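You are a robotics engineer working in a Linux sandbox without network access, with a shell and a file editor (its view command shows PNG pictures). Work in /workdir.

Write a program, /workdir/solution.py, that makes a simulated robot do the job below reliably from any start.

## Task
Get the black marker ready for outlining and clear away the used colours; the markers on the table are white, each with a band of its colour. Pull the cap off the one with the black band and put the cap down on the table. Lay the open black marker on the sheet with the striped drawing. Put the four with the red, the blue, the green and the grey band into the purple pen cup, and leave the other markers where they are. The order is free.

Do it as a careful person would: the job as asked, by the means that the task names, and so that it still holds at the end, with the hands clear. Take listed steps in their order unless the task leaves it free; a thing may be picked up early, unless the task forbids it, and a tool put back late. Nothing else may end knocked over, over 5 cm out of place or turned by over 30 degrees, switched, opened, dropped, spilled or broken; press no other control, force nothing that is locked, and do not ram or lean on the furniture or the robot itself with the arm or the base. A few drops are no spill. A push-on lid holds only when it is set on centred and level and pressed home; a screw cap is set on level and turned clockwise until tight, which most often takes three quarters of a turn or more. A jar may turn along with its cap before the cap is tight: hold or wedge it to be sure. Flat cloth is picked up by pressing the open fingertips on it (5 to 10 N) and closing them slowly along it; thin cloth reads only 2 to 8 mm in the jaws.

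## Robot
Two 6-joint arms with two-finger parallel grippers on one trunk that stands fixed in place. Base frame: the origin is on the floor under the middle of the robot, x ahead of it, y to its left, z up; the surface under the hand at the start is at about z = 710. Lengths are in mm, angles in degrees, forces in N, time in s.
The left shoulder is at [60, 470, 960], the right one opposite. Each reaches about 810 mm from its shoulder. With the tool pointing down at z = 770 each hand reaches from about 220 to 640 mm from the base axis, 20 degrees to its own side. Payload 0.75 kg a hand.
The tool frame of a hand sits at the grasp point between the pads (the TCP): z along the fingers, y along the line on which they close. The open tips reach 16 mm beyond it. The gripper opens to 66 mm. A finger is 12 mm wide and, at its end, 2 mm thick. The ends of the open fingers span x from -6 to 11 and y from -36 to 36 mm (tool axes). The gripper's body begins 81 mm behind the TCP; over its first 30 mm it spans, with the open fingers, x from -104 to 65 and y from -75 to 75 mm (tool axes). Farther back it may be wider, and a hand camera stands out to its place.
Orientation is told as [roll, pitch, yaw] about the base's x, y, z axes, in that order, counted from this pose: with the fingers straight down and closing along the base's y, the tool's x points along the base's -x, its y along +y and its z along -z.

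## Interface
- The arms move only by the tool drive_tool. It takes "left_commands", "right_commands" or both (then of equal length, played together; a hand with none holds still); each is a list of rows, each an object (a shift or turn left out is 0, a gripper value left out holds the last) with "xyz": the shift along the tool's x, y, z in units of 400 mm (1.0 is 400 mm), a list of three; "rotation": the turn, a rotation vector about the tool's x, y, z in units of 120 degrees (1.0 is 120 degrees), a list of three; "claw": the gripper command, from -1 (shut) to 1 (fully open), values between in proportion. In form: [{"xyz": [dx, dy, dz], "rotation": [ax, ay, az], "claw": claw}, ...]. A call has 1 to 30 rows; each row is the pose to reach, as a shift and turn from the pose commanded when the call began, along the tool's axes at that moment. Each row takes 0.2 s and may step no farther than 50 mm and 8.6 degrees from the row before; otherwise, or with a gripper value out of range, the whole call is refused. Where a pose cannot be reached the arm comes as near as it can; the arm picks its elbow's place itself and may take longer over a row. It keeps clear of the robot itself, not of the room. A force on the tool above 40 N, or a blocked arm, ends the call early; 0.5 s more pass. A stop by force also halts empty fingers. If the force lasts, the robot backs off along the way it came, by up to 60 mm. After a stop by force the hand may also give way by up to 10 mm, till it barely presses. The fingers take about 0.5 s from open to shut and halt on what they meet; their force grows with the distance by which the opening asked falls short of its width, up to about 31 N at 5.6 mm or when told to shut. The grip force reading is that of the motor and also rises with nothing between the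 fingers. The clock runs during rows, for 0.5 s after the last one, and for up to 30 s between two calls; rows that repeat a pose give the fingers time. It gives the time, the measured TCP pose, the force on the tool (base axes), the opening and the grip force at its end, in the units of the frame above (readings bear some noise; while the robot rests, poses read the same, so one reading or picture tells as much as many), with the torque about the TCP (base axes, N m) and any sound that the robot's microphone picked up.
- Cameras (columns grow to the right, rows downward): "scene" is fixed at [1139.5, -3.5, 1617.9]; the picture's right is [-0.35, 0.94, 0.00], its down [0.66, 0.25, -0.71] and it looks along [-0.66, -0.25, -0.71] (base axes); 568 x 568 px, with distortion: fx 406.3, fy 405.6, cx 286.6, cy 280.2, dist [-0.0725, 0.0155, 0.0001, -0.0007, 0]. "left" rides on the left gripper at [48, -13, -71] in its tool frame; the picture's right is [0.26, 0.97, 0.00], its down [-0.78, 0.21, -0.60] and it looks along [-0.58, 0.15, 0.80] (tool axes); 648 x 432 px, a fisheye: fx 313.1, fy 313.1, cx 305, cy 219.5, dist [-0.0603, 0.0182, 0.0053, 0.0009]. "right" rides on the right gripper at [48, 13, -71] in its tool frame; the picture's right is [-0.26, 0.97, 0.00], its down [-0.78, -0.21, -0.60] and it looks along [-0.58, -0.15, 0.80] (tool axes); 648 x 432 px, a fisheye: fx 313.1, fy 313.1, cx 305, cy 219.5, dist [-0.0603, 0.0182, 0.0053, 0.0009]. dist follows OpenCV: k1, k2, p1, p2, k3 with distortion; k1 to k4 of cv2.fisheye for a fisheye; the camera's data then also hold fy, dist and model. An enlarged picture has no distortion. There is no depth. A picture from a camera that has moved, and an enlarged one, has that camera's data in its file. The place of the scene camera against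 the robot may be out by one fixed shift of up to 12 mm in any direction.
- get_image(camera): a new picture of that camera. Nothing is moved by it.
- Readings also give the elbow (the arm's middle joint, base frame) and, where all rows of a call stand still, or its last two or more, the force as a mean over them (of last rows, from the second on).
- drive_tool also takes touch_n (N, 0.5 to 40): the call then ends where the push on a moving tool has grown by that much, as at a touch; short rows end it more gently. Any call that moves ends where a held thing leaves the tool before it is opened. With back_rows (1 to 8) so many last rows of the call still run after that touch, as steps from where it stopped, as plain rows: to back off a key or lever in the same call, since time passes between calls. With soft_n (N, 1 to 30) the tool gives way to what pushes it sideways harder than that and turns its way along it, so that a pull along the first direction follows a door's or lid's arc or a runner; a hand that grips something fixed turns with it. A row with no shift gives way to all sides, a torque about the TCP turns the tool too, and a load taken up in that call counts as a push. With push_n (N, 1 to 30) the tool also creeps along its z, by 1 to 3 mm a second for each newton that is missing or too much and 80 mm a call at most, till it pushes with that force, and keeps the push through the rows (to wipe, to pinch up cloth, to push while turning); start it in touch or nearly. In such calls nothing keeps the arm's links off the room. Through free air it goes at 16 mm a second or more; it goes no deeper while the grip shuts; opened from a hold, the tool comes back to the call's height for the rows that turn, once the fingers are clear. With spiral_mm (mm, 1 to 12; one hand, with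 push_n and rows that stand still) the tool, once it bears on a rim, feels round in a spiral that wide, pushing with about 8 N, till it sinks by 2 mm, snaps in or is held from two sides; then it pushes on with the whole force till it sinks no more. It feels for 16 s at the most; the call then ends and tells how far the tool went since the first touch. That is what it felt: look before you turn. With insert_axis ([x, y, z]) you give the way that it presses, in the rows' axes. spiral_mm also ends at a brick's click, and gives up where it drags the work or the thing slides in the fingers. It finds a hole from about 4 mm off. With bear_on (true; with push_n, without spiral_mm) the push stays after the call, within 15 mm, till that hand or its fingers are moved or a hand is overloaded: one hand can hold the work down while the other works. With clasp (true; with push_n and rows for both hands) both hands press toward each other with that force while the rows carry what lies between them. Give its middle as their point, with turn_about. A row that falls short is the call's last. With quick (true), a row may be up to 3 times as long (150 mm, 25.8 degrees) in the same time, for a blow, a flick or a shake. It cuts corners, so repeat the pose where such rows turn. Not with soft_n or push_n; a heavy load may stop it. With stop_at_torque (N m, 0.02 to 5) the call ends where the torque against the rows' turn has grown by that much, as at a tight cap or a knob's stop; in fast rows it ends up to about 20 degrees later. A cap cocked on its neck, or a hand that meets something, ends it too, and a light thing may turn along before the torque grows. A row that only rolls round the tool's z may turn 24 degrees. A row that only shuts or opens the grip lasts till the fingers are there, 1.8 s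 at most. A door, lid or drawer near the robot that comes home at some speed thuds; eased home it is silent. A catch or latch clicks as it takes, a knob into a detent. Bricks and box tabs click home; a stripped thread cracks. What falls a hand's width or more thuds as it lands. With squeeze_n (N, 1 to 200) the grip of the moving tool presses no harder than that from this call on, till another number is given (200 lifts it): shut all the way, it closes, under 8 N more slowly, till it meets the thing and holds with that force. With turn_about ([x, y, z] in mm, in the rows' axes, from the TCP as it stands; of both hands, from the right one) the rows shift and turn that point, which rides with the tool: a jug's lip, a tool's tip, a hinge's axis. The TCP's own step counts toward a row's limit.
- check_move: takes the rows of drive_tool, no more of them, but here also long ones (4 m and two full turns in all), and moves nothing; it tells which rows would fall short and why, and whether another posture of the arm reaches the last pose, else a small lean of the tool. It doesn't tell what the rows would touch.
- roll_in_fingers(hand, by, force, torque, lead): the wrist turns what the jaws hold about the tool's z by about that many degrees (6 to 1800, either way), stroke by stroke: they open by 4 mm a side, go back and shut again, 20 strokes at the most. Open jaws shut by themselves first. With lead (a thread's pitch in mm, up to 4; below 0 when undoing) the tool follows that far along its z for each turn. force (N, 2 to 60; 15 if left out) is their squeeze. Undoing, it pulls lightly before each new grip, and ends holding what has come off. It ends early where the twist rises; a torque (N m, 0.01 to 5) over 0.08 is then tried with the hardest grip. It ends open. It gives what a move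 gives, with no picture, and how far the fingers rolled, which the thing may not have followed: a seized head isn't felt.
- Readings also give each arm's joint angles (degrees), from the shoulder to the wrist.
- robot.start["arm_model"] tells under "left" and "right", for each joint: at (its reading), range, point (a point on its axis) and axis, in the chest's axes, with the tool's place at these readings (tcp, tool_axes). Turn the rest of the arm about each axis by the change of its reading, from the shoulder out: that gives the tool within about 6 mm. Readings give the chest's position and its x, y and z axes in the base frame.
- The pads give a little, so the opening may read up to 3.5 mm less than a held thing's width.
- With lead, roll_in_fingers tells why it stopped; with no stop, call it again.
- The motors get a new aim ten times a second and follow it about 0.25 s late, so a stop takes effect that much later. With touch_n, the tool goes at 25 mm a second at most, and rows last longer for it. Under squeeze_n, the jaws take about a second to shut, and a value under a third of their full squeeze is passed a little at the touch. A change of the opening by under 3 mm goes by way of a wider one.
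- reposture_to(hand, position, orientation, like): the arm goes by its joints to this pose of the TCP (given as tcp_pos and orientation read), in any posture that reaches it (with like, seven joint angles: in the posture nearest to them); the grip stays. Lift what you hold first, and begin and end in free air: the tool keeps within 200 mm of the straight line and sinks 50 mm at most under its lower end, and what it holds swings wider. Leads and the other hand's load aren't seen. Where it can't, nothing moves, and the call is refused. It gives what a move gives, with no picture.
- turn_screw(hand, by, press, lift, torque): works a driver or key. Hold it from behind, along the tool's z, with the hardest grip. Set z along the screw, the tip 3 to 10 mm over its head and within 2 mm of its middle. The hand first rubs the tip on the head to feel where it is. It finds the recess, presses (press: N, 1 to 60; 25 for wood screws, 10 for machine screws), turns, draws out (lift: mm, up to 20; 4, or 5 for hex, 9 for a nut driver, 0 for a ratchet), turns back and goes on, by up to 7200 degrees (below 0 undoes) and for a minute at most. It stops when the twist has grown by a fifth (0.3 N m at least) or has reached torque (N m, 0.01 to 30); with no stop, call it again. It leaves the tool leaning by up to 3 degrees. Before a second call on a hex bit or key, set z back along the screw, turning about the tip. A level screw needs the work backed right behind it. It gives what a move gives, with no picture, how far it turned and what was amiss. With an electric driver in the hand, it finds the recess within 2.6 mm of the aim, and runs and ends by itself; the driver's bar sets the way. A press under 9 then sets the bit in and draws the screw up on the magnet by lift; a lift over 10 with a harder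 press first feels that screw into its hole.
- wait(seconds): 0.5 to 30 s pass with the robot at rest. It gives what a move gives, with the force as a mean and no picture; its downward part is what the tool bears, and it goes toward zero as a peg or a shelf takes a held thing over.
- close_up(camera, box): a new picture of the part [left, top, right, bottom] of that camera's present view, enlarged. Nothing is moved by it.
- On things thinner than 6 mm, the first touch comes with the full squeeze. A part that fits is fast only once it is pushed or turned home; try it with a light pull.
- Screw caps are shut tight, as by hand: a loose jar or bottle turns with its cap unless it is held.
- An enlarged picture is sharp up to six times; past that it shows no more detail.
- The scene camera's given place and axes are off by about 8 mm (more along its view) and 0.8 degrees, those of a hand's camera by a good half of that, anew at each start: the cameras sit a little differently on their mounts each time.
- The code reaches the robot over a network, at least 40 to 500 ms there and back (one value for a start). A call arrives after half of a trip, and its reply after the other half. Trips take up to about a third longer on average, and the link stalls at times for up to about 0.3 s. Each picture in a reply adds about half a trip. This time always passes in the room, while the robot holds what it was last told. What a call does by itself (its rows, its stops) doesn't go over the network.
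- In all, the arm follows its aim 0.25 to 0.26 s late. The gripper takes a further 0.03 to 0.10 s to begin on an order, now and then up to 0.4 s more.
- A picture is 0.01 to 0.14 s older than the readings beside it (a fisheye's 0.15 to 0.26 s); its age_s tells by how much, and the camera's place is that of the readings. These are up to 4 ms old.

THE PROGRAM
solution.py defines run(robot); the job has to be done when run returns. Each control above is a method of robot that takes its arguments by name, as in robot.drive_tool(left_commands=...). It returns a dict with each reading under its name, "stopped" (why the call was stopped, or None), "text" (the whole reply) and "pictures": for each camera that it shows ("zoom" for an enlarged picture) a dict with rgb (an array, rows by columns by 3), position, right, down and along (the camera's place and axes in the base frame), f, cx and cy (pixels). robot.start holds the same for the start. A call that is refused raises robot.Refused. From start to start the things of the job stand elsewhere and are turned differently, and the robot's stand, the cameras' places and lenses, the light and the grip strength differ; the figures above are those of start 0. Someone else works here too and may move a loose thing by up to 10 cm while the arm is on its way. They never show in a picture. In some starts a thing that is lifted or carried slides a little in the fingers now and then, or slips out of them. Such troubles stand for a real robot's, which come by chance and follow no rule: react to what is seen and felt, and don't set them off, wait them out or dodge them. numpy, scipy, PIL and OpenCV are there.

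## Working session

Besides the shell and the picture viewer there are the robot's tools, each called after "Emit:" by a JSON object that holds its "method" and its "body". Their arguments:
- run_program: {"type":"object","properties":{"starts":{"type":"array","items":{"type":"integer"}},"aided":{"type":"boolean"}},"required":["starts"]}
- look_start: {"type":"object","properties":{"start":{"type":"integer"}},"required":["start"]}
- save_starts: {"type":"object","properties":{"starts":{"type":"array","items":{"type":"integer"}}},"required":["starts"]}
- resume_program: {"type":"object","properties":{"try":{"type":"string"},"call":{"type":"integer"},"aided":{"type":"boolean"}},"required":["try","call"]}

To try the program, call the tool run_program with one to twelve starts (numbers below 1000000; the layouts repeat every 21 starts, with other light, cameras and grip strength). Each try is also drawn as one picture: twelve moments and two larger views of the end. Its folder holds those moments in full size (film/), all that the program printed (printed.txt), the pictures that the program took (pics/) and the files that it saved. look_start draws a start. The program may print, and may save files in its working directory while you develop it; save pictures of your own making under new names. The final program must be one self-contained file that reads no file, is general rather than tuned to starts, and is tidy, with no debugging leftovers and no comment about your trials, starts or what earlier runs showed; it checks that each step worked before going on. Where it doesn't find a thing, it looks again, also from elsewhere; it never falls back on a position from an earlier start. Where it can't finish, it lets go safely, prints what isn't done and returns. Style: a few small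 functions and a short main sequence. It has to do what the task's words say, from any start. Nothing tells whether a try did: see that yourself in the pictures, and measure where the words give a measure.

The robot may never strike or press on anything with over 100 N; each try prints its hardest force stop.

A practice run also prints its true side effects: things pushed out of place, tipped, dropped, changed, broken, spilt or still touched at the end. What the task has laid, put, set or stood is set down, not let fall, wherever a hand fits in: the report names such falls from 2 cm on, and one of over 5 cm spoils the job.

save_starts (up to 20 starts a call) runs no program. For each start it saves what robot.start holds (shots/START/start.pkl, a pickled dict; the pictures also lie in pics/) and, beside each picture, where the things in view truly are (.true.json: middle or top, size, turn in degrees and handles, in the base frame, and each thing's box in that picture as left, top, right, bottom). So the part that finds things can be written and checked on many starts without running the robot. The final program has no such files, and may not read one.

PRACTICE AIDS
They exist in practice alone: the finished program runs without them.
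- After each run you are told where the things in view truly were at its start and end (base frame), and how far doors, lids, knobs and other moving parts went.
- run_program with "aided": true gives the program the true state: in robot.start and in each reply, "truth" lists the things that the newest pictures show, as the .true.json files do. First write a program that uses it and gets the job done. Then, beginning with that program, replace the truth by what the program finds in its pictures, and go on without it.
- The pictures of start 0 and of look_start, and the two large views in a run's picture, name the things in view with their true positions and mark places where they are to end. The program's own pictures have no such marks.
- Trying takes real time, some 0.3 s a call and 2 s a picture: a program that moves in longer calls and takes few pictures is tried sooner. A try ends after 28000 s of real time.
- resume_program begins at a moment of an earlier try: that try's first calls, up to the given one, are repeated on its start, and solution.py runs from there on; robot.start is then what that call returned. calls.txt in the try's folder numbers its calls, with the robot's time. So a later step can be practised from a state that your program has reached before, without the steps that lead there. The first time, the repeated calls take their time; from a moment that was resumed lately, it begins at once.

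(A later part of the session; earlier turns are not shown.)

```bash
cd /workdir && cat src/b_see.py
```

```text
# ---------------------------------------------------------------- seeing

@dataclass
class Marker:
    colour: str          # None for the ones that stay
    band: np.ndarray     # middle of the band
    way: np.ndarray      # from the tail toward the cap

    def at(self, s):
        return self.band + np.multiply.outer(s, self.way)

    def points(self):
        return self.at(np.linspace(TAIL + 4, TIP - 4, 18))

    def lies_like(self, other):
        return np.linalg.norm(self.band - other.band) < 15 and self.way @ other.way > .985


def project(cam, points):
    X = (np.asarray(points, float) - cam['position']) @ np.array([cam['right'], cam['down'], cam['along']]).T
    xy = X[..., :2] / np.maximum(X[..., 2:], 1e-3)
    r = np.linalg.norm(xy, axis=-1, keepdims=True) + 1e-9
    k = cam.get('dist')
    if cam.get('model') == 'fisheye':
        xy = xy * np.arctan(r) / r * np.polyval([*k[::-1], 1], np.arctan(r) ** 2)
    elif k is not None:
        xy = xy * np.polyval([k[4], k[1], k[0], 1], np.minimum(r * r, 2))
    return xy * [cam['f'], cam.get('fy', cam['f'])] + [cam['cx'], cam['cy']]


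def hidden(cam):
    return cam.get('hidden', np.zeros(cam['rgb'].shape[:2], bool))


def top_view(cams, low, high):
    """The pictures as one map of the table, a pixel a millimetre: log colour and, fourth, whether it was seen."""
    size = np.round(np.subtract(high, low)).astype(int)[:2]
    x, y = np.meshgrid(*[low[i] + np.arange(2 * size[i]) / 2 - .25 for i in (0, 1)])
    points = np.dstack([x, y, np.full_like(x, AXIS)])
    total = 0
    for cam in cams:
        weight = ndimage.distance_transform_edt(np.pad(~hidden(cam), 1))[1:-1, 1:-1]
        picture = np.dstack([cam['rgb'] * weight[..., None], weight]).astype(np.float32)
        total = total + cv2.remap(picture, project(cam, points).astype(np.float32), None, cv2.INTER_LINEAR)
    total = cv2.resize(total, tuple(size), interpolation=cv2.INTER_AREA)
    seen = total[..., 3] > .5
    nearest = ndimage.distance_transform_edt(~seen, return_distances=False, return_indices=True)
    rgb = (total[..., :3] / (total[..., 3:] + 1e-6))[tuple(nearest)]
    return np.dstack([np.log(rgb + 8), seen]).astype(np.float32)


def rod_evidence(view):
    """High on a light ridge between two edges that runs along the rows."""
    def beside(a, d):
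        return np.roll(a, -d, 0)
    light = cv2.blur(view @ np.float32([1 / 3, 1 / 3, 1 / 3, 0]), (22, 1))
    edge = cv2.blur(cv2.dilate(np.abs(beside(light, 1) - beside(light, -1)), np.ones((3, 1))), (1, 3))
    dark, bright = cv2.erode(light, np.ones((5, 1))), cv2.dilate(light, np.ones((7, 1)))
    best = 0
    for r in (6, 8, 10):
        ridge = bright - np.maximum(beside(dark, -r - 1), beside(dark, r + 1))
        best = np.maximum(best, ridge * np.sqrt(beside(edge, -r) * beside(edge, r)))
    return np.sqrt(best) * (cv2.blur(view[..., 3], (22, 9)) > .9)


def marker_guesses(view):
    """Pixels and directions at which a plain rod has a band, the likeliest first."""
    extent, guesses = np.array(view.shape[1::-1]), []
    for angle in range(0, 180, 4):
        R = rot(UP, angle)[:2, :2]
        size = (np.abs(R) @ extent + [100, 20]).astype(int)
        A = np.c_[R, extent / 2 - R @ size / 2]
        turned = cv2.warpAffine(view, A, tuple(size), flags=cv2.INTER_LINEAR | cv2.WARP_INVERSE_MAP)
        rod, colour = rod_evidence(turned), cv2.blur(turned, (11, 9))
        for sign in (1, -1):
            v, u = np.nonzero(np.minimum.reduce([np.roll(rod, -sign * s, 1) for s in (-22, -48, -76)]) > .015)

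            def along(a, *places):
                return np.stack([a[v, (u + sign * s) % size[0]] for s in places])
            white, band = along(colour, 14, -17, -32, -47, -62, -77)[..., :3], colour[v, u, :3]
            dip = np.linalg.norm(np.maximum(white[:3] - band, 0), axis=2).min(0)
            white[0] = np.where(dip[:, None] > .8, white[1], white[0])      # a black one may have no cap
            uneven = np.abs(white - np.median(white, 0)).mean((0, 2))
            plain = np.ptp(white - white.mean(2, keepdims=True), axis=0).max(1) < .14
            score = along(rod, 20, -22, -48, -76).prod(0) ** .125 * dip / (.04 + uneven) * plain
            peaks = np.zeros(rod.shape, np.float32)
            peaks[v, u] = score
            for i in np.flatnonzero((peaks[v, u] >= cv2.dilate(peaks, np.ones((9, 15)))[v, u]) & (score > .6)):
                guesses.append((score[i], A @ [u[i], v[i], 1], sign * R[:, 0]))
    return [g[1:] for g in sorted(guesses, key=lambda g: -g[0])]


def strip(view, p, way, first, last, half):
    """The part of a map that lies along a marker, the marker's axis in the middle row."""
    A = np.c_[way, [-way[1], way[0]]]
    return cv2.warpAffine(view, np.c_[A, p + A @ [first, -half]], (last - first + 1, 2 * half + 1),
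                          flags=cv2.INTER_LINEAR | cv2.WARP_INVERSE_MAP, borderMode=cv2.BORDER_REPLICATE)


def centre_marker(view, p, way):
    """Turn a guess till its edges are sharpest, and put it on the middle of the band."""
    def sharpness(w):
        return np.abs(np.diff(strip(view, p, w, -85, 28, 9)[..., :3].mean((1, 2)))).sum()
    for _ in range(2):
        way = max((rot(UP, a)[:2, :2] @ way for a in np.arange(-4, 4.1, .5)), key=sharpness)
        near = strip(view, p, way, -24, 24, 11)[..., :3]
        change = near - np.median(np.r_['1', near[:, :14], near[:, -14:]], 1, keepdims=True)
        band = np.median(change[8:15, 21:28], (0, 1))
        depth = change @ unit(band + 1e-6)
        alike = np.clip(2 * depth / np.linalg.norm(band + 1e-6), 0, 1) * (depth > .9 * np.linalg.norm(change, axis=2))
        fit = cv2.blur(alike, (13, 13))[6:17, 18:31]
        across, along = ndimage.center_of_mass(np.maximum(fit - .85 * fit.max(), 0) + 1e-9)
        p = p + (along - 6) * way + (across - 5) * np.array([-way[1], way[0]])
    return p, way


def band_colour(view, p, way, uncapped):
    """The band's colour against the white, or None where this is no plain white rod with a band."""
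    def slopes(part):
        return np.diff(cv2.blur(part[..., :3].mean(2), (9, 1)), axis=0)

    def hue(part):
        return (part[..., :3] - part[..., :3].mean(2, keepdims=True))[5:-5].mean(0)

    def stain(part):
        return np.percentile(np.linalg.norm(hue(part) - np.median(hue(barrel), 0), axis=1), 90)

    def likeness(part):
        return (profile @ slopes(part) / (np.linalg.norm(slopes(part), axis=0) * np.linalg.norm(profile) + 1e-9)).mean()

    def share(part):
        return (profile @ slopes(part)).mean() / (profile @ profile + 1e-9)
    barrel, cap, beyond = (strip(view, p, way, *ends, 8) for ends in ((-85, -11), (11, 27), (-126, -108)))
    profile = np.median(slopes(barrel), 1)
    rod = np.abs(profile).sum() > .45 and stain(barrel) < .1 and share(beyond) < .5 and barrel[4:-4, :, 3].mean() > .9
    capped = likeness(cap) > .3 and stain(cap) < .15
    line = strip(view, p, way, -32, 22, 3)[..., :3].mean(0)
    r, g, b = line[29:36].mean(0) - np.mean([line[:22].mean(0), line[42:].mean(0)][:1 + capped], 0)
    colour = np.array([(r + g + b) / 3, r - g, b - g])
    FEAT[:] = likeness(barrel), np.abs(profile).sum(), stain(barrel), likeness(cap), share(cap), stain(cap), share(beyond), likeness(beyond), (r + g + b) / 3
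    name = colour_name(colour)
    if name == 'grey':                       # so faint that a shadow can pass for it
        capped = capped and likeness(cap) > .65 and share(cap) > .45
    if uncapped and name == 'black':         # it may lie on stripes
        return colour if rod and likeness(barrel) > .65 else None
    banded = min(r, g, b) < -.1 and (name or np.ptp([r, g, b]) > .15)
    return colour if rod and capped and banded and likeness(barrel) > .8 else None


FEAT = []
def colour_name(colour):
    for name, known in BANDS.items():
        strength = colour @ known / np.dot(known, known)
        if (.7 if name == 'black' else .45) < strength < 1.8 and unit(colour) @ unit(known) > .94:
            return name
    return None


def find_markers(view, low, eye, uncapped):
    """The markers in a map whose corner lies at low, the clearest first; the black one may be uncapped."""
    found, tested = [], 0

    def taken(p, way):
        points = Marker(None, np.r_[p + low[:2], AXIS], np.r_[way, 0]).points()
        return any((np.linalg.norm(points[:, None] - m.points(), axis=2).min(1) < 9).mean() > .3 for m in found)
    for p, way in marker_guesses(view):
        if tested < 120 and not taken(p, way):
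            tested += 1
            p, way = centre_marker(view, p, way)
            colour = band_colour(view, p, way, uncapped)
            if colour is not None and not taken(p, way):
                marker = Marker(colour_name(colour), np.r_[p + low[:2], AXIS], np.r_[way, 0])
                marker.feat = list(FEAT)
                sight = eye - marker.band
                marker.band = marker.at(5 * (sight @ marker.way) / sight[2])    # the band's top was seen
                found.append(marker)
    return found


def cup_outline(foot):
    return np.r_[circle(foot, CUP_FOOT, 48), circle(foot + CUP_HEIGHT * UP, CUP_RIM, 48)]


def find_cup(cam):
    """The middle of the cup's foot, from the outline of a large purple patch and the purple next to it."""
    def outline(foot):
        return (project(cam, cup_outline(foot)) @ ways.T).max(0)

    def misfit(foot):
        return np.r_[((ends * ways).sum(1) - outline(foot))[clear], foot[2] - TABLE] * scale
    r, g, b = np.log(cv2.GaussianBlur(cam['rgb'], (0, 0), 1) + 8.).transpose(2, 0, 1)
    magenta = (r + b) / 2 - g
    purple = (magenta > .24) & (np.abs(r - b) < .3 + magenta / 2) & ~hidden(cam)
    pixels, labels = np.argwhere(purple)[:, ::-1], ndimage.label(ndimage.binary_dilation(purple))[0][purple]
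    blind = ndimage.binary_dilation(hidden(cam), iterations=3, border_value=1)
    places = np.array(list(product(*[np.arange(*AREA[:, i], 10) for i in (0, 1)], [TABLE])))
    middles, ways = project(cam, places + CUP_HEIGHT / 2 * UP), circle(0, 1)[:, :2]
    for label in np.argsort(-np.bincount(labels, minlength=1))[:3]:
        patch = labels == label
        if patch.sum() < 150:
            break
        guess = places[np.argmin(np.linalg.norm(middles - pixels[patch].mean(0), axis=1))]
        scale = np.linalg.norm(guess + CUP_HEIGHT / 2 * UP - cam['position']) / cam['f']
        for margin in (14, 6, 0):
            ends = pixels[patch][np.argmax(pixels[patch] @ ways.T, 0)]
            clear = ~blind[ends[:, 1], ends[:, 0]]
            fit = least_squares(misfit, guess, loss='soft_l1')
            patch = (labels == label) | (pixels @ ways.T < outline(fit.x) + margin / scale).all(1)
        if clear.sum() >= 10 and np.abs(fit.fun).mean() < 2 + scale and np.linalg.norm(fit.x - guess) < 60:
            return np.r_[fit.x[:2], TABLE]
    return None


def in_line_with_cup(point, eye, cup):
    """Whether what seems to lie at this point may stand in the cup instead."""
    ray = point + np.outer(np.arange(40, 111, 10), (eye - point) / (eye - point)[2])
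    return np.linalg.norm((ray - cup)[:, :2], axis=1).min() < CUP_RIM + 8


def find_sheet(view, low):
    """The pose of the sheet: the rectangle that holds the most of the stripes and of the paper's lilac tint."""
    hue, seen = view[..., [0, 2]] - view[..., 1:2], view[..., 3]
    striped = cv2.blur(np.float32(hue - cv2.blur(hue, (21, 21)) < -.15), (31, 31)).min(2) > .12
    tint = hue.mean(2) - np.median(hue.mean(2)[seen > 0])
    paper = np.where(tint < .2, np.clip(tint / .03 - 1, -1, 1), 0)
    evidence = cv2.resize(np.float32(np.where(striped & (cv2.blur(tint, (21, 21)) < .25), 3, paper) * seen), None, fx=.25, fy=.25,
                          interpolation=cv2.INTER_AREA)
    best = (.45, None)
    for angle in range(0, 180, 4):
        window = np.zeros((101, 101), np.float32)
        cv2.fillConvexPoly(window, np.int32(cv2.boxPoints(((50, 50), np.divide(SHEET, 4), angle))), 1)
        score = cv2.filter2D(evidence, -1, window / window.sum(), borderType=cv2.BORDER_CONSTANT)
        _, top, _, place = cv2.minMaxLoc(score)
        if top > best[0]:
            best = (top, pose(rot(UP, angle), [*(np.add(place, .5) * 4 + low[:2]), TABLE]))
    return best[1]


def sheet_points(sheet, share=1.):
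    """A grid over this share of the sheet's length and width."""
    return apply(sheet, [[x * SHEET[0], y * SHEET[1], 6] for x, y in product(np.linspace(-.5, .5, 16) * share, repeat=2)])


def bare_table(view, low, things):
    """Points of the plain stretches that no edge parts from the space between these things."""
    edges = cv2.morphologyEx(cv2.GaussianBlur(view, (0, 0), 1.5), cv2.MORPH_GRADIENT, np.ones((3, 3))).max(2) > .03
    labels, _ = ndimage.label(ndimage.distance_transform_edt(~edges * view[..., 3]) > 12)
    between = cv2.fillConvexPoly(np.zeros(labels.shape, np.uint8), cv2.convexHull(np.int32(things - low)), 1)
    chosen = np.unique(labels[cv2.erode(between, np.ones((41, 41))) > 0])
    points = np.argwhere(np.isin(labels, chosen[chosen > 0])[::10, ::10])[:, ::-1] * 10 + low
    return points[KDTree(things).query(points)[0] < 160]
```

```bash
cd /workdir && cat src/c_plan.py
```

```text
# ---------------------------------------------------------------- planning

@dataclass
class World:
    markers: list
    cup: np.ndarray = None       # middle of its foot
    sheet: np.ndarray = None     # pose
    table: np.ndarray = None     # x and y of places that are known to be table
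    cap: np.ndarray = None       # where the black cap was left
    put: set = field(default_factory=set)    # the colours that were set down where they belong
    last: dict = field(default_factory=dict)     # where a thing was last seen or handled

    def inset(self, points):
        """How far inside the known table each of these points lies."""
        edges = ConvexHull(self.table).equations
        return -(points[..., :2] @ edges[:, :2].T + edges[:, 2]).max(-1)

    def obstacles(self, without=None):
        """Balls (x, y, z, radius) that the hands must keep out of."""
        parts = [(m.points(), 7) for m in self.markers if without is None or m.colour != without.colour]
        parts.append(([[PLATFORM[0], y, PLATFORM[1]] for y in range(-600, 601, 20)], 15))
        if self.cap is not None:
            parts.append(([self.cap], 18))
        if self.cup is not None:
            parts += [(circle(self.cup + z * UP, CUP_FOOT + z / 8, 16), 10) for z in range(10, 131, 20)]
        return np.concatenate([np.c_[points, np.full(len(points), radius)] for points, radius in parts])


@dataclass
class Grasp:
    """A hold across a marker near one end; the fingers tilt toward the other, free end."""
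    hand: str
    place: float
    tilt: float
    roll: float
    opening: float = 26.
    cost: float = 0.

    def free_end(self):
        return TAIL if self.place > MIDDLE else TIP

    def pose(self, marker):
        free = marker.way * np.sign(self.free_end())
        return self.holding(marker.at(self.place), free, np.cross(UP, free), self.roll)

    def holding(self, point, free, across, roll=0):
        R = np.c_[-free, across, np.cross(-free, across)] @ rot([1, 0, 0], roll) @ rot([0, 1, 0], -self.tilt)
        return pose(R, point - R @ [1, 0, 11 + abs(self.tilt) / 12])

    def over_cup(self, foot, way, lean):
        """The pose that has the free end at foot and the top leaning away from the hand."""
        up = rot(np.cross(UP, way), lean) @ UP
        return self.holding(foot + abs(self.free_end() - self.place) * up, -up, -np.cross(UP, way))


def backed(T, by):
    return shifted(T, -by * T[:3, 2])


def hand_boxes(gap):
    """Fingers, rail, camera, housing and wrist as pairs of opposite corners in the tool frame."""
    y = gap / 2
    return np.array([[[-8, -y - 6, 5], [10, y + 6, 17]], [[-15, -y - 15, -20], [17, y + 15, 5]],
                     [[-27, -y - 24, -81], [27, y + 24, -20]], [[-25, -75, -110], [25, 75, -81]],
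                     [[25, -30, -100], [65, 30, -68]], [[-104, -28, -150], [-25, 28, -98]],
                     [[-38, -45, -240], [38, 45, -110]]])


def hand_points(gap):
    return np.array([p for low, high in hand_boxes(gap) for p in product(*np.linspace(low, high, 3).T)])


def clearance(poses, gap, obstacles):
    boxes = hand_boxes(gap)
    points = np.array([apply(np.linalg.inv(T), obstacles[:, :3]) for T in poses])[:, :, None]
    outside = np.maximum(np.maximum(boxes[:, 0] - points, points - boxes[:, 1]), 0)
    return (np.linalg.norm(outside, axis=3).min((0, 2)) - obstacles[:, 3]).min()


def fitted(grasp, marker, obstacles):
    """The grasp with its opening and cost at this marker, or None where it is out of reach or has no room."""
    T = grasp.pose(marker)
    path = [shifted(T, height * UP) for height in (0, 30, 65, 100)]
    room = joint_room(grasp.hand, path[::2])
    if room > 2:
        for opening in (36, 26, 21)[abs(grasp.roll) > 15:]:
            free = clearance(path, opening, obstacles)
            if free > 2:
                cost = (abs(grasp.tilt - 22) / 15 + (grasp.roll / 9) ** 2 + ((36 - opening) / 9) ** 2
                        + max(0, 10 - room) / 3 + max(0, 12 - free) / 4)
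                return replace(grasp, opening=opening, cost=cost)
    return None


def grasps(marker, obstacles, hands, places, tilts, rolls=(0, -12, 12)):
    """The ways to take this marker, the best first."""
    options = [fitted(Grasp(*g), marker, obstacles) for g in product(hands, places, tilts, rolls)]
    return sorted((g for g in options if g), key=lambda g: g.cost)


def way_inland(grasp, marker, world, height):
    """The level shift at this height that takes the held marker away from the table's edge."""
    obstacles, shifts = world.obstacles(marker), np.r_[circle(0, 50), circle(0, 100)]
    gains = (np.minimum(world.inset(marker.at(MIDDLE) + shifts), INLAND) - world.inset(marker.at(MIDDLE))
             - np.linalg.norm(shifts, axis=1) / 5)
    for i in np.argsort(-gains)[:np.sum(gains > 0)]:
        steps = np.linspace(0, shifts[i], 6)[1:] + height * UP
        path, swept = [shifted(grasp.pose(marker), s) for s in steps], np.vstack(marker.points() + steps[:, None])
        if (joint_room(grasp.hand, path) > 2 and clearance(path, 14, obstacles) > 10
                and (KDTree(swept).query(obstacles[:, :3])[0] - obstacles[:, 3]).min() > 15):
            return shifts[i]
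    return np.zeros(3)


def cup_path(grasp, cup, way, lean):
    """The poses over the cup and at its bottom."""
    return [grasp.over_cup(foot, way, lean) for foot in (cup + 150 * UP, cup + 18 * UP - 15 * way)]


def cup_entry(grasp, world):
    """The best (cost, way, lean) to bring the held marker into the cup, or None."""
    options, obstacles = [], World([]).obstacles()
    for angle, lean in product(range(-150, 151, 15), (15, 5)):
        path = cup_path(grasp, world.cup, heading(angle), lean)
        room = joint_room(grasp.hand, path)
        if room > 2 and grasp.tilt + lean > 20 and clearance(path, 26, obstacles) > 10:
            cost = abs(angle) / 90 + (15 - lean) / 10 + max(0, 12 - room) / 3 + max(0, 35 - grasp.tilt - lean) / 10
            options.append((cost, heading(angle), lean))
    return min(options, key=itemgetter(0), default=None)


def plan_clearing(marker, world):
    """(cost, grasp) for the best grasp that also reaches into the cup, or None."""
    options = []
    for grasp in grasps(marker, world.obstacles(marker), HANDS, (BY_CAP, BY_TAIL), (12, 22, 32, 40)):
        if not options or grasp.cost < min(o[0] for o in options):
            entry = cup_entry(grasp, world)
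            options += [(grasp.cost + entry[0], grasp)] if entry else []
    return min(options, key=itemgetter(0), default=None)


def plan_uncapping(marker, world):
    """(cost, barrel grasp, cap grasp) for the two hands at the marker where it lies, or None."""
    if max(np.linalg.norm((marker.at(MIDDLE) - shoulder)[:2]) for shoulder in SHOULDER.values()) > 740:
        return None
    options, obstacles, tilts = [], world.obstacles(marker), (22, 32, 40)
    holder = min(HANDS, key=lambda hand: np.linalg.norm(world.sheet[:3, 3] - SHOULDER[hand]))
    caps = grasps(marker, obstacles, [hand for hand in HANDS if hand != holder], [BY_CAP], tilts)
    for cap in caps[:4]:
        if fitted(cap, replace(marker, band=marker.at(PULL)), obstacles):
            busy = apply(cap.pose(marker), hand_points(cap.opening))
            crowded = np.r_[obstacles, np.c_[busy, np.full(len(busy), 25)]]
            options += [(barrel.cost + cap.cost, barrel, cap)
                        for barrel in grasps(marker, crowded, [holder], [BY_TAIL], tilts)]
    return min(options, key=itemgetter(0), default=None)


def free_spots(marker, world):
    """Poses of the marker on bare table, from the middle between the arms outward."""
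    things = np.r_[world.obstacles(marker)[:, :3], sheet_points(world.sheet, .95)]
    spots = [replace(marker, band=np.array([x, y, AXIS]), way=heading(a)) for x, y, a in product(
        np.arange(*AREA[:, 0], 25), np.arange(-300, 301, 25), range(0, 360, 20))]
    points = np.array([spot.at(np.linspace(TAIL, TIP + PULL, 12))[:, :2] for spot in spots])
    free = (world.inset(points).min(1) > 15) & (KDTree(things[:, :2]).query(points)[0].min(1) > 28)
    return sorted(compress(spots, free), key=lambda spot: np.linalg.norm(spot.at(MIDDLE) - [400, 0, AXIS]))


def plan_shift(marker, world, plan_next):
    """(grasp, spot) to lay the marker where plan_next finds a way on, or None."""
    obstacles, options = world.obstacles(marker), []
    places = BY_BARREL if marker.colour == 'black' and world.cap is not None else (*BY_BARREL, BY_CAP)
    picks = grasps(marker, obstacles, HANDS, places, (-25, -12, 0, 12, 22, 32, 40, 47), range(-33, 34, 11))[:36]
    for spot in free_spots(marker, world) if picks else []:
        ways = [(pick.cost + laying.cost, pick) for pick in picks if (laying := fitted(pick, spot, obstacles))]
        if ways and (plan := plan_next(spot, world)):
            cost, pick = min(ways, key=itemgetter(0))
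            near_edge = max(0, 60 - world.inset(spot.at([TAIL, TIP + PULL])).min()) / 8
            options.append((cost + 2 * plan[0] + near_edge, pick, spot))
        if options and min(o[0] for o in options) < 4 + len(options) / 5:
            break
    return min(options, key=itemgetter(0))[1:] if options else None


def sheet_spot(grasp, marker, world):
    """(cost, spot) in the middle of the sheet that this grasp reaches best, or None."""
    options, obstacles = [], world.obstacles(marker)
    for way in circle(0, 1):
        spot = replace(marker, band=np.r_[world.sheet[:2, 3], AXIS] + 35 * way, way=way)
        if laying := fitted(grasp, spot, obstacles):
            options.append((laying.cost + abs(way @ world.sheet[:3, 1]), spot))
    return min(options, key=itemgetter(0), default=None)


def plan_laying(marker, world):
    """(cost, grasp) for the best grasp of the open marker that also reaches the sheet, or None."""
    options = [(grasp.cost + spot[0], grasp)
               for grasp in grasps(marker, world.obstacles(marker), HANDS, BY_BARREL, (0, 12, 22, 32, 40))[:20]
               if (spot := sheet_spot(grasp, marker, world))]
    return min(options, key=itemgetter(0), default=None)


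def look_poses(grasp, marker, world):
    """Poses from which the hand's camera looks along the marker, first from the end that the hand is to take."""
    near = -44 * np.sign(grasp.free_end())
    poses = [backed(Grasp(grasp.hand, place, tilt, 0).pose(marker), 75 + 2 * tilt)
             for place, tilt in product((near, -near), (12, 25, 0, 40))]
    return [T for T in poses if joint_room(grasp.hand, [T]) > 2 and clearance([T], 66, world.obstacles()) > 15]


def viewpoints(hand, target, count, steepest=.5):
    """Tool poses from which the hand's camera sees the target, as unlike each other as they can be."""
    poses = []
    for yaw, tilt, spin, distance in product(range(0, 360, 30), (0, 20, 40), range(0, 360, 45), (260, 360, 460)):
        R = rot(UP, yaw) @ rot([0, 1, 0], -tilt) @ DOWN @ rot(UP, spin)
        sight = R @ unit([-.33, 0, 1])
        T = pose(R, target - distance * sight - R @ [48, 0, -71])
        if -sight[2] > steepest and T[2, 3] > HIGH + 20 and min(T[0, 3], backed(T, WRIST)[0, 3]) > 230:
            poses.append(T)
    q = np.reshape([joints(hand, T) for T in poses], (-1, 6))
    easy = ((q - JOINT_LOW).min(1) > 8) & ((JOINT_HIGH - q).min(1) > 8) & (np.abs(q[:, 3]) < 100) & (q[:, 2] > 50)
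    poses, q = np.array(poses)[easy], q[easy] * [3, 3, 3, 1, 1, 1]
    if not len(q):
        return []
    chosen = [np.argmin(np.linalg.norm(q - q.mean(0), axis=1))]
    while len(chosen) < min(count, len(q)):
        chosen.append(np.argmax(np.linalg.norm(q[:, None] - q[chosen], axis=2).min(1)))
    return poses[sorted(chosen, key=lambda i: q[i, 5])]
```

```bash
cd /workdir && cat src/d_act.py
```

```text
# ---------------------------------------------------------------- the robot

def camera_pose(cam):
    return pose(np.c_[cam['right'], cam['down'], cam['along']], cam['position'])


def placed(cam, T):
    return dict(cam, right=T[:3, 0], down=T[:3, 1], along=T[:3, 2], position=T[:3, 3])


def nudge(x):
    return pose(Rotation.from_rotvec(x[3:], degrees=True).as_matrix(), x[:3])


class Arm:
    """One arm in true poses: its errors are six joint offsets and the shift and turn of its camera."""

    def __init__(self, robot, hand, readings):
        self.robot, self.hand, self.readings = robot, hand, readings
        self.errors = np.zeros(12)
        self.held = None             # the grasp, and the marker as it lay
        self.heard = ''

    def read(self, name):
        return self.readings[f'{self.hand}_{name}']

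    def read_pose(self):
        R = Rotation.from_euler('xyz', self.read('orientation'), degrees=True).as_matrix()
        return pose(R @ DOWN, self.read('tcp_pos'))

    def pose(self):
        return forward(self.hand, joints(self.hand, self.read_pose()) + self.errors[:6])

    def holds(self):
        return 6 < self.read('finger_gap') < 17

    def drive(self, rows):
        reply = self.robot.drive_tool(**{f'{self.hand}_commands': rows})
        self.readings.update(reply)
        self.heard += str(reply.get('heard', ''))
        if self.held and not self.holds():
            self.held = None
            raise Trouble(f'the marker slipped out of the {self.hand} hand')
        if reply['stopped']:
            raise Stopped(f'the {self.hand} arm {reply["stopped"]}')

    def follow(self, path):
        """Go through these poses from where the hand is, in rows that are short enough."""
        def step(A, B):
            D = np.linalg.inv(A) @ B
            return np.r_[D[:3, 3], Rotation.from_matrix(D[:3, :3]).as_rotvec(degrees=True)]
        poses = [self.read_pose()]
        for T in path:
            start = poses[-1]
            d = step(start, forward(self.hand, joints(self.hand, T) - self.errors[:6]))
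            n = int(max(np.linalg.norm(d[:3]) / 35, np.linalg.norm(d[3:]) / 7)) + 1
            poses += [start @ nudge(d * i / n) for i in range(1, n + 1)]
        for i in range(0, len(poses) - 1, 20):
            steps = [step(poses[i], T) for T in poses[i + 1:i + 21]]
            self.drive([{'xyz': list(d[:3] / 400), 'rotation': list(d[3:] / 120)} for d in steps])

    def settle(self, T, within=2.):
        for _ in range(4):
            self.follow([T])
            miss = np.linalg.norm(self.pose()[:3, 3] - T[:3, 3])
            if miss < within:
                return
        note('unsettled', self.pose()[:3, 3] - T[:3, 3], within, joints(self.hand, T), self.read('joint angles'))
        if miss > 20:
            raise Trouble(f'the {self.hand} hand did not get to its place')

    def travel(self, T, cup=None):
        """Go by the joints and high over the table; with the cup's place given, high only near the cup."""
        body = hand_points(self.read('finger_gap'))
        if self.held:
            grasp, marker = self.held
            body = np.r_[body, apply(np.linalg.inv(grasp.pose(marker)), marker.points())]

        def above(P):
            points = apply(P, body)
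            away = 0 if cup is None else np.linalg.norm(points[:, :2] - cup[:2], axis=1) - 160
            floor = HIGH - np.clip(np.minimum(away, points[:, 0] - PLATFORM[0] - 40), 0, 100)
            return shifted(P, max(0, (floor - points[:, 2]).max()) * UP)
        for tries_left in (2, 1, 0):
            first, last = joints(self.hand, above(self.pose())), joints(self.hand, above(T))
            n = int(np.abs(last - first).sum() / 7) + 2
            try:
                self.follow([above(forward(self.hand, q)) for q in np.linspace(first, last, n)])
                return self.settle(T, 5.)
            except Stopped:          # the friction of a stretched arm can read like a push
                if not tries_left or self.read('joint angles')[3] > 70:
                    raise

    def rise(self, by):
        self.follow([shifted(self.pose(), by * UP)])

    def lower(self, top, bottom, step):
        """Go down from top toward bottom till the hand is there or rests on something; return the height left."""
        self.settle(top)
        slope = (top - bottom)[:3, 3] / (top - bottom)[2, 3]
        heights, friction = [self.pose()[2, 3] - bottom[2, 3]], [4., 11.]
        pushes = []  # note
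        while heights[-1] > 1.5:
            aim = bottom[:3, 3] + slope * max(heights[-1] - step, 0)
            self.follow([pose(bottom[:3, :3], [*(aim + self.pose()[:3, 3])[:2] / 2, aim[2]])])
            heights.append(self.pose()[2, 3] - bottom[2, 3])
            push = self.read('force')[2]
            pushes.append(push)  # note
            if heights[-2] - heights[-1] > 1:        # only a moving arm shows its whole friction
                friction.append(push)
            if push > max(np.median(friction), 4) + 4 or len(heights) > 8 and heights[-9] - heights[-1] < 1.2:
                self.rise(5)
                break
        note('lower', np.array(heights[-5:]), np.array(pushes[-4:]), self.pose()[:3, 3] - bottom[:3, 3], self.read('force'))
        return heights[-1]

    def jaws(self, opening):
        start = self.read('finger_gap')
        self.drive([{'claw': float(np.clip(gap / 33 - 1, -1, 1))} for gap in np.linspace(start, opening, 5)[1:]])

    def park(self):
        """Fold the arm back over the platform, out of the scene camera's view of the table."""
        inward = -70 if self.hand == 'left' else 70
        T = forward(self.hand, [inward, -30, 115, 0, 85, 0])
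        if np.linalg.norm(self.pose()[:3, 3] - T[:3, 3]) > 30:
            self.travel(T)

    def picture(self, box=None):
        """A picture from the hand's camera at rest and at its true place, with the fingers marked as hidden."""
        self.readings.update(self.robot.wait(seconds=.8))
        if box is None:
            cam = self.robot.get_image(camera=self.hand)['pictures'][self.hand]
        else:
            cam = self.robot.close_up(camera=self.hand, box=box)['pictures']['zoom']
        T = self.pose()
        cam = placed(cam, T @ nudge(self.errors[6:]) @ np.linalg.inv(self.read_pose()) @ camera_pose(cam))
        mask = np.zeros(cam['rgb'].shape[:2], np.uint8)
        for side, back in product((-1, 1), range(0, 88, 8)):
            corners = [[1 + a * (6 + .3 * d), side * (self.read('finger_gap') / 2 + b * min(2 + .36 * d, 24)), 17 - d]
                       for a, b, d in product((-1, 1), (0, 1), (back, back + 8))]
            outline = np.clip(project(cam, apply(T, corners)), -9999, 9999).astype(np.int32)
            cv2.fillConvexPoly(mask, cv2.convexHull(outline), 1)
        cam['hidden'] = cv2.dilate(mask, np.ones((25, 25))) > 0
        if box is None:
            v, u = np.indices(mask.shape)
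            cam['hidden'] |= np.hypot(u - cam['cx'], v - cam['cy']) > .98 * cam['f']
        return cam


class Scene:
    """The fixed camera; its errors are a shift and a turn."""

    def __init__(self, robot):
        self.robot, self.errors = robot, np.zeros(6)

    def corrected(self, cam):
        T = camera_pose(cam)
        return placed(cam, pose(nudge(self.errors)[:3, :3] @ T[:3, :3], T[:3, 3] + self.errors[:3]))

    def picture(self):
        return self.corrected(self.robot.get_image(camera='scene')['pictures']['scene'])

    def close_up(self, whole, points, margin):
        pixels, size = project(whole, points), np.array(whole['rgb'].shape[1::-1]) - 1
        half = np.ptp(pixels, axis=0).max() / 2 + margin
        middle = np.clip((pixels.min(0) + pixels.max(0)) / 2, half, size - half)
        box = [int(edge) for edge in (*(middle - half), *(middle + half))]
        return self.corrected(self.robot.close_up(camera='scene', box=box)['pictures']['zoom'])

    def table(self):
        """The camera's place, and a map of the table made from enlarged pictures."""
        whole, tile = self.picture(), (AREA[1] - AREA[0]) / [2, 4]
        corners = np.array([[*(AREA[0] + c * tile), AXIS] for c in product((0, 1), (0, 1))])
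        parts = [self.close_up(whole, corners + [*(index * tile), 0], 3) for index in product(range(2), range(4))]
        return whole['position'], top_view(parts, *AREA)

    def cup(self):
        whole = self.picture()
        rough = find_cup(whole)
        return None if rough is None else find_cup(self.close_up(whole, cup_outline(rough), 25))


class Rig:
    """The scene camera, both arms and what is known of the table."""

    def __init__(self, robot):
        readings = dict(robot.start)
        self.arms = {hand: Arm(robot, hand, readings) for hand in HANDS}
        self.robot, self.scene, self.world = robot, Scene(robot), World([])

    def park(self):
        for arm in self.arms.values():
            arm.park()


# ---------------------------------------------------------------- calibration

def features(view):
    """Places and descriptors of the details that lie flat on the table, which leaves out the cup."""
    magenta = cv2.blur(view[..., [0, 2]].mean(2) - view[..., 1], (21, 21)) > .25
    usable = cv2.erode(np.uint8(view[..., 3]), np.ones((9, 9))) > cv2.dilate(np.uint8(magenta), np.ones((21, 21)))
    grey = np.uint8(np.clip(np.exp(view[..., :3]).mean(2), 0, 255))
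    keys, descriptors = cv2.SIFT_create(contrastThreshold=.012).detectAndCompute(grey, np.uint8(usable))
    return np.array([[*(key.pt + AREA[0]), AXIS] for key in keys]), descriptors


def matched(first, second):
    """The places of the same details in two maps."""
    if min(len(first[0]), len(second[0])) > 10:
        pairs = [(first[0][m.queryIdx], second[0][m.trainIdx])
                 for m, other in cv2.BFMatcher().knnMatch(first[1], second[1], k=2) if m.distance < .8 * other.distance]
        pairs = np.array([(a, b) for a, b in pairs if np.linalg.norm(a - b) < 130])
        if len(pairs) > 10:
            agree = cv2.estimateAffine2D(pairs[:, 0, :2].copy(), pairs[:, 1, :2].copy(), ransacReprojThreshold=3)[1]
            if agree is not None and agree.sum() > 10:
                return pairs[agree.ravel() > 0]
    return np.zeros((0, 2, 3))


def fit_errors(sights, eye):
    """The errors of the scene camera and both arms under which all saw the details at the same places."""
    def landing(origin, ways):
        return (origin + ways * (TABLE + 2 - origin[2]) / ways[:, 2:])[:, :2]

    def misfit(x):
        errors, parts = dict(zip(HANDS, x[6:].reshape(2, 12))), []
        for hand, T, camera, pairs in sights:
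            true = forward(hand, joints(hand, T) + errors[hand][:6]) @ nudge(errors[hand][6:]) @ np.linalg.inv(T)
            origin = apply(true, camera)
            parts.append(landing(origin, apply(true, pairs[:, 0]) - origin)
                         - landing(eye + x[:3], (pairs[:, 1] - eye) @ nudge(x[:6])[:3, :3].T))
        return np.r_[np.concatenate(parts).ravel(), 2 * x / usual]
    usual = np.r_[np.repeat([8, .8], 3), np.tile(np.repeat([.7, 2, 4.5, .4], 3), 2)]
    fit = least_squares(misfit, np.zeros(30), loss='soft_l1', x_scale=usual)
    return fit.x, np.abs(fit.fun).mean()


def calibrate(rig):
    """Let both hands and the scene camera look at the same details, and take out their errors."""
    rig.park()
    eye, view = rig.scene.table()
    before, sights = features(view), []
    if not len(before[0]):
        raise Trouble('the scene camera sees no details on the table')
    for arm in rig.arms.values():
        for T in viewpoints(arm.hand, np.median(before[0], axis=0), 7):
            arm.travel(T)
            cam = arm.picture([130, 0, 480, 300])
            pairs = matched(features(top_view([cam], *AREA)), before)
            if len(pairs):
                sights.append((arm.hand, arm.pose(), cam['position'], pairs))
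        arm.park()
    again = matched(before, features(rig.scene.table()[1]))
    if len(again) < len(before[0]) / 4 or np.abs(again[:, 0] - again[:, 1]).mean() > 1:
        raise Trouble('something was moved while the cameras were compared')
    if any(sum(sight[0] == hand for sight in sights) < 4 for hand in HANDS):
        raise Trouble('the hands see too few of the details on the table')
    errors, misfit = fit_errors(sights, eye)
    note('calibration', errors, misfit, [len(s[3]) for s in sights], len(again), len(before[0]))
    if misfit > .8:
        raise Trouble('the cameras do not agree')
    rig.scene.errors, rig.arms['left'].errors, rig.arms['right'].errors = np.split(errors, [6, 18])
    return True
```

```bash
cd /workdir && cat src/e_job.py; cat src/z_debug.py; cat src/z_faults.py; cat build.sh
```

```text
# ---------------------------------------------------------------- looking

def markers_in(cam, middle, world):
    """The markers that a hand's picture shows round this place."""
    low = np.round(middle[:2]) - 190
    return find_markers(top_view([cam], low, low + 380), low, cam['position'], world.cap is not None)


def of_colour(colour, markers):
    return next((m for m in markers if m.colour == colour), None)


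def search(rig, name, find):
    """Look over the table with the hands' cameras, first where the thing last was and behind the cup."""
    world, places = rig.world, [np.array([x, y, AXIS]) for x, y in product((290, 430, 570), range(-420, 421, 140))]
    likely = [world.last[name]] if name in world.last else []
    if world.cup is not None:
        likely.append(world.cup + 110 * unit((world.cup - rig.scene.picture()['position']) * [1, 1, 0]))
    first = likely[0] if likely else np.mean(places, 0)
    for place in likely + sorted(places, key=lambda place: np.linalg.norm(place - first)):
        arm = rig.arms['left' if place[1] > 0 else 'right']
        for T in viewpoints(arm.hand, place, 3, .85):
            arm.jaws(66)
            arm.travel(T)
            found = find(arm.picture(), place)
            note('search', name, place, found)
            if found is not None:
                arm.park()
                return found
        arm.park()
    raise Hopeless(f'the {name} is nowhere to be seen')


def survey(rig):
    """Take stock of the table, with the arms out of the scene camera's way."""
    rig.park()
    world, (eye, view) = rig.world, rig.scene.table()
    world.cup, world.sheet = rig.scene.cup(), find_sheet(view, AREA[0])
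    if world.cup is None:
        world.cup = search(rig, 'cup', lambda cam, _: find_cup(cam))
    if world.sheet is None:
        world.sheet = search(rig, 'sheet', lambda cam, _: find_sheet(top_view([cam], *AREA), AREA[0]))
    world.markers = [m for m in find_markers(view, AREA[0], eye, world.cap is not None)
                     if not in_line_with_cup(m.band, eye, world.cup)]
    world.last.update({f'{m.colour} marker': m.at(MIDDLE) for m in world.markers}, cup=world.cup, sheet=world.sheet[:3, 3])
    things = np.vstack([*world.last.values(), *(m.points() for m in world.markers), sheet_points(world.sheet, .8)])
    world.table = np.r_[things[:, :2], bare_table(view, AREA[0], things[:, :2])]
    note('world', [(m.colour, m.band[:2]) for m in world.markers], world.sheet[:2, 3], world.cup)


def locate(rig, colour):
    """The marker of this colour, from the last survey or else from a search."""
    if not of_colour(colour, rig.world.markers):
        rig.world.markers.append(
            search(rig, f'{colour} marker', lambda cam, place: of_colour(colour, markers_in(cam, place, rig.world))))
    return of_colour(colour, rig.world.markers)


def sight(rig, grasp, marker):
    """The marker as this hand sees it from near by, or else as the scene camera sees it once more."""
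    arm = rig.arms[grasp.hand]
    arm.jaws(66)
    for T in look_poses(grasp, marker, rig.world)[:3]:
        arm.travel(T)
        seen = markers_in(arm.picture(), marker.at(MIDDLE), rig.world)
        note('sight', marker.colour, grasp, [(m.colour, m.band - marker.band, np.degrees(np.cross(marker.way, m.way)[2])) for m in seen if m.colour == marker.colour or m.lies_like(marker)])
        if found := of_colour(marker.colour, [m for m in seen if m.lies_like(marker)]):
            return found
    survey(rig)
    found = of_colour(marker.colour, rig.world.markers)
    if marker.colour in rig.world.put or not found or not found.lies_like(marker):
        raise Trouble(f'the {marker.colour} marker is not where it was')
    return found


# ---------------------------------------------------------------- handling

def tips_height(arm):
    return apply(arm.pose(), hand_points(arm.read('finger_gap')))[:, 2].min() - TABLE


def touch_down(rig, grasp, marker):
    """Bring the hand down at the marker's place till it rests on the table."""
    arm, T = rig.arms[grasp.hand], grasp.pose(marker)
    arm.travel(shifted(T, 65 * UP), rig.world.cup)
    cup = rig.scene.cup()
    if cup is not None and np.linalg.norm(cup - rig.world.cup) > 20:
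        raise Trouble('the cup was moved')
    arm.settle(shifted(T, 35 * UP), 3.)
    arm.lower(shifted(T, 18 * UP), shifted(T, -12 * UP), 2.5)
    note('tips', tips_height(arm))
    rig.world.last[f'{marker.colour} marker'] = marker.at(MIDDLE)


def take(rig, grasp, marker):
    """Set the open fingers on the table round the marker and shut them."""
    arm = rig.arms[grasp.hand]
    arm.jaws(grasp.opening)
    touch_down(rig, grasp, marker)
    if not -12 < tips_height(arm) < 7:
        raise Trouble(f'the {arm.hand} fingers did not come down on the table')
    if grasp.roll:           # the lower finger leaves the table as it closes in
        arm.jaws(18)
        arm.lower(arm.pose(), shifted(grasp.pose(marker), -12 * UP), 2.5)
    arm.jaws(0)
    note('grip', arm.read('finger_gap'), arm.read('grip_force'), arm.pose()[:3, 3] - grasp.pose(marker)[:3, 3])
    if not arm.holds():
        raise Trouble(f'the {arm.hand} hand did not get the {marker.colour} marker')
    arm.held = grasp, marker


def lift(rig, arm):
    """Lift the held marker a little, and bring it away from the table's edge before it goes higher."""
    top = shifted(arm.pose(), 30 * UP)
    arm.settle(top, 6.)
    note('inland', way_inland(*arm.held, rig.world, 30), rig.world.inset(arm.held[1].at(MIDDLE)))
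    arm.follow([shifted(top, way_inland(*arm.held, rig.world, 30))])


def pick(rig, grasp, marker):
    take(rig, grasp, sight(rig, grasp, marker))
    lift(rig, rig.arms[grasp.hand])


def let_go(arm):
    arm.held = None
    arm.jaws(max(28, arm.read('finger_gap')))
    arm.rise(45)


def lay(rig, grasp, spot):
    """Set the held marker down at this spot."""
    touch_down(rig, grasp, spot)
    snap(rig.arms[grasp.hand], 'lay')
    let_go(rig.arms[grasp.hand])


def shift(rig, marker, plan_next):
    """Lay the marker at a free spot from which the job can go on."""
    plan = plan_shift(marker, rig.world, plan_next)
    if plan is None:
        raise Hopeless(f'the {marker.colour} marker lies out of reach')
    grasp, spot = plan
    note('shift', spot)
    pick(rig, grasp, marker)
    lay(rig, grasp, spot)


def put_in_cup(rig, grasp):
    """Stand the held marker in the cup, after a last look at where the cup is."""
    arm, world = rig.arms[grasp.hand], rig.world
    for _ in range(4):
        entry = cup_entry(grasp, world)
        if entry is None:
            break
        arm.travel(cup_path(grasp, world.cup, *entry[1:])[0], world.cup)
        cup = rig.scene.cup()
        note('cup', entry, None if cup is None else cup - world.cup)
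        if cup is None:          # the arm hides it
            cup = world.cup
        moved, world.cup = np.linalg.norm(cup - world.cup) > 10, cup
        snap(arm, 'over')
        if not moved and arm.lower(*cup_path(grasp, cup, *entry[1:]), 6) < 30:
            arm.held = None
            arm.jaws(28)
            arm.follow([shifted(backed(arm.pose(), 35), 15 * UP)])
            snap(arm, 'out')
            return
    raise Trouble('the marker could not be brought into the cup')


def pull_cap(rig, barrel, cap, marker):
    """Hold the marker down by its tail, draw the cap off with the other hand and leave the cap on the table."""
    holder, puller = rig.arms[barrel.hand], rig.arms[cap.hand]
    seen = sight(rig, cap, marker)
    puller.park()
    take(rig, barrel, sight(rig, barrel, marker))
    take(rig, cap, seen)
    start, puller.heard = puller.pose(), ''
    try:
        puller.follow([shifted(start, s * seen.way + UP) for s in np.linspace(0, PULL, 16)[1:]])
        puller.settle(shifted(start, PULL * seen.way + UP), 4.)
    finally:
        drawn = (puller.pose() - start)[:3, 3] @ seen.way
        if 'pop' in puller.heard or drawn > PULL - 10 and puller.holds() and holder.holds():
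            rig.world.cap = seen.at(BY_CAP + drawn)
    note('pull', puller.pose()[:3, 3] - start[:3, 3], puller.read('force'), puller.read('finger_gap'), holder.read('finger_gap'))
    snap(puller, 'pulled')
    if rig.world.cap is None or drawn < PULL - 10:
        raise Trouble('the cap did not come clear of the marker')
    let_go(puller)
    puller.park()
    lift(rig, holder)


def free_hands(rig):
    """Lay back what is still held, and open the hands."""
    for arm in rig.arms.values():
        if arm.held and arm.pose()[2, 3] > TABLE + 35:
            if (cup := rig.scene.cup()) is not None:
                rig.world.cup = cup
            lay(rig, *arm.held)
        elif arm.read('finger_gap') < 20:
            let_go(arm)


# ---------------------------------------------------------------- the job

def clear_away(colour, rig):
    """One go at putting this marker into the cup; True once it was put there and is off the table."""
    survey(rig)
    if colour in rig.world.put and not of_colour(colour, rig.world.markers):
        return True
    marker = locate(rig, colour)
    if plan := plan_clearing(marker, rig.world):
        pick(rig, plan[1], marker)
        rig.world.put.discard(colour)
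        put_in_cup(rig, plan[1])
        rig.world.put.add(colour)
    else:
        shift(rig, marker, plan_clearing)
    return False


def make_ready(rig):
    """One go at uncapping the black marker and laying it on the sheet; True once it is seen lying there."""
    survey(rig)
    world, marker = rig.world, locate(rig, 'black')
    on_sheet = np.abs(apply(np.linalg.inv(world.sheet), marker.points())[:, :2]) < np.divide(SHEET, 2) - 20
    if 'black' in world.put and on_sheet.all():
        return True
    world.put.discard('black')
    planner = plan_uncapping if world.cap is None else plan_laying
    plan = planner(marker, world)
    if plan is None:
        shift(rig, marker, planner)
        return False
    (pull_cap if world.cap is None else pick)(rig, *plan[1:], marker)
    spot = sheet_spot(plan[1], marker, world)
    if spot is None:
        raise Trouble('the sheet is out of reach')
    lay(rig, plan[1], spot[1])
    world.put.add('black')
    return False


def withdraw(rig):
    rig.park()
    return True


def persist(rig, step):
    """Repeat a step, each time with empty hands, till it finds its work done."""
    for _ in range(8):
        try:
            free_hands(rig)
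            if step(rig):
                return True
        except (Trouble, rig.robot.Refused) as trouble:
            print(trouble)
            if isinstance(trouble, Hopeless):
                break
    return False


def run(robot):
    rig = Rig(robot)
    steps = {f'put the {colour} marker into the cup': partial(clear_away, colour) for colour in USED}
    steps['uncap the black marker and lay it on the sheet'] = make_ready
    if persist(rig, calibrate):
        for _ in range(2):       # what was in a marker's way may be gone by the second round
            steps = {name: step for name, step in steps.items() if not persist(rig, step)}
    persist(rig, withdraw)
    print('Not done: ' + '; '.join(steps) if steps else 'The job is done.')


# ---- debug only
import pickle, traceback
np.set_printoptions(suppress=True, precision=1, linewidth=200)
LOG, VIEWS, CLOCK = [], [], {}
def note(*a):
    LOG.append(f"[{CLOCK['r'].n} {CLOCK['r'].t:.0f}s] " + ' '.join(str(x) for x in a).replace('array', '').replace('np.float64', ''))
def snap(arm, name):
    if SNAPS:
        c = arm.picture(); s = CLOCK['r'].get_image(camera='scene')['pictures']['scene']
        u, v = np.clip(project(s, arm.pose()[:3, 3] - [0, 0, 30]), 50, 517).astype(int)
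        z = CLOCK['r'].close_up(camera='scene', box=[int(u - 50), int(v - 50), int(u + 50), int(v + 50)])['pictures']['zoom']
        cv2.imwrite(f"snap_{CLOCK['r'].n:03d}_{name}.jpg", np.hstack([c['rgb'], cv2.resize(z['rgb'], (432, 432))])[..., ::-1])
class Spy:
    def __init__(s, r): s.r, s.start, s.Refused, s.n, s.t = r, r.start, r.Refused, 0, 0
    def __getattr__(s, k):
        def f(**kw):
            s.n += 1; r = getattr(s.r, k)(**kw); s.t = r.get('time_s', s.t)
            if r.get('stopped'):
                h = 'left' if 'left' in r['stopped'] else 'right'; note('STOPPED', r['stopped'][:90], r[h + '_tcp_pos'], r[h + '_force'], r[h + '_joint angles'])
            for key in r:
                if 'sound' in key or 'hear' in key: note('SOUND', key, r[key])
            return r
        return f
_find, _run, _print = find_markers, run, print
def find_markers(view, low, eye, uncapped):
    out = _find(view, low, eye, uncapped)
    VIEWS.append((CLOCK['r'].n, cv2.imencode('.png', np.uint8(np.clip(np.dstack([np.exp(view[..., :3]) - 7.5, view[..., 3] * 255]), 0, 255)))[1], low, eye, [(m.colour, m.band, m.way) for m in out], uncapped))
    return out
def print(*a):
    note('PRINT', *a)
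    if a[0] != 'The job is done.': _print(f"[{CLOCK['r'].n}]", ' '.join(map(str, a))[:70])
_fit = fit_errors
DUMP = {}
def fit_errors(sights, eye):
    DUMP['sights'], DUMP['eye'] = sights, eye
    return _fit(sights, eye)
def run(robot):
    CLOCK['r'] = Spy(robot)
    try: _run(CLOCK['r'])
    except Exception: note(traceback.format_exc()); _print('CRASH', traceback.format_exc()[-200:])
    open('notes.txt', 'w').write('\n'.join(LOG) + '\n'); pickle.dump(VIEWS, open('views.pkl', 'wb')); pickle.dump(DUMP, open('dump.pkl', 'wb'))

# ---- debug only: wrong beliefs and a drop, once each
FIRED = set()
def once(k):
    if k in FIRED: return False
    FIRED.add(k); note('FAULT', k); return True
_locate, _put, _pick, _pull, _spot = locate, put_in_cup, pick, pull_cap, sheet_spot
def locate(rig, colour):
    m = _locate(rig, colour)
    if colour == 'blue' and once('marker'): m.band = m.band + [-20, 70, 0]
    return m
def put_in_cup(rig, grasp):
    if once('cup over'): rig.world.cup = rig.world.cup + [-50, -50, 0]
    return _put(rig, grasp)
def pick(rig, grasp, marker):
    if marker.colour == 'grey' and once('cup pick'): rig.world.cup = rig.world.cup + [0, 60, 0]
    return _pick(rig, grasp, marker)
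def pull_cap(rig, barrel, cap, marker):
    _pull(rig, barrel, cap, marker)
    if once('drop'): rig.arms[barrel.hand].rise(15); rig.arms[barrel.hand].jaws(30)
_lay = lay
def lay(rig, grasp, spot):
    if rig.world.cap is not None and np.linalg.norm(spot.at(MIDDLE) - rig.world.sheet[:3, 3]) < 30 and once('sheet'):
        spot = replace(spot, band=spot.band + [-15, 85, 0])
    return _lay(rig, grasp, spot)
#!/bin/bash
# usage: build.sh [snaps|plain]
cd /workdir/src
cat a_geom.py b_see.py c_plan.py d_act.py e_job.py z_debug.py > ../solution.py
if [ "$1" = snaps ]; then echo "SNAPS = True" >> ../solution.py; else echo "SNAPS = False" >> ../solution.py; fi
python3 -c "import ast;ast.parse(open('../solution.py').read())"
```

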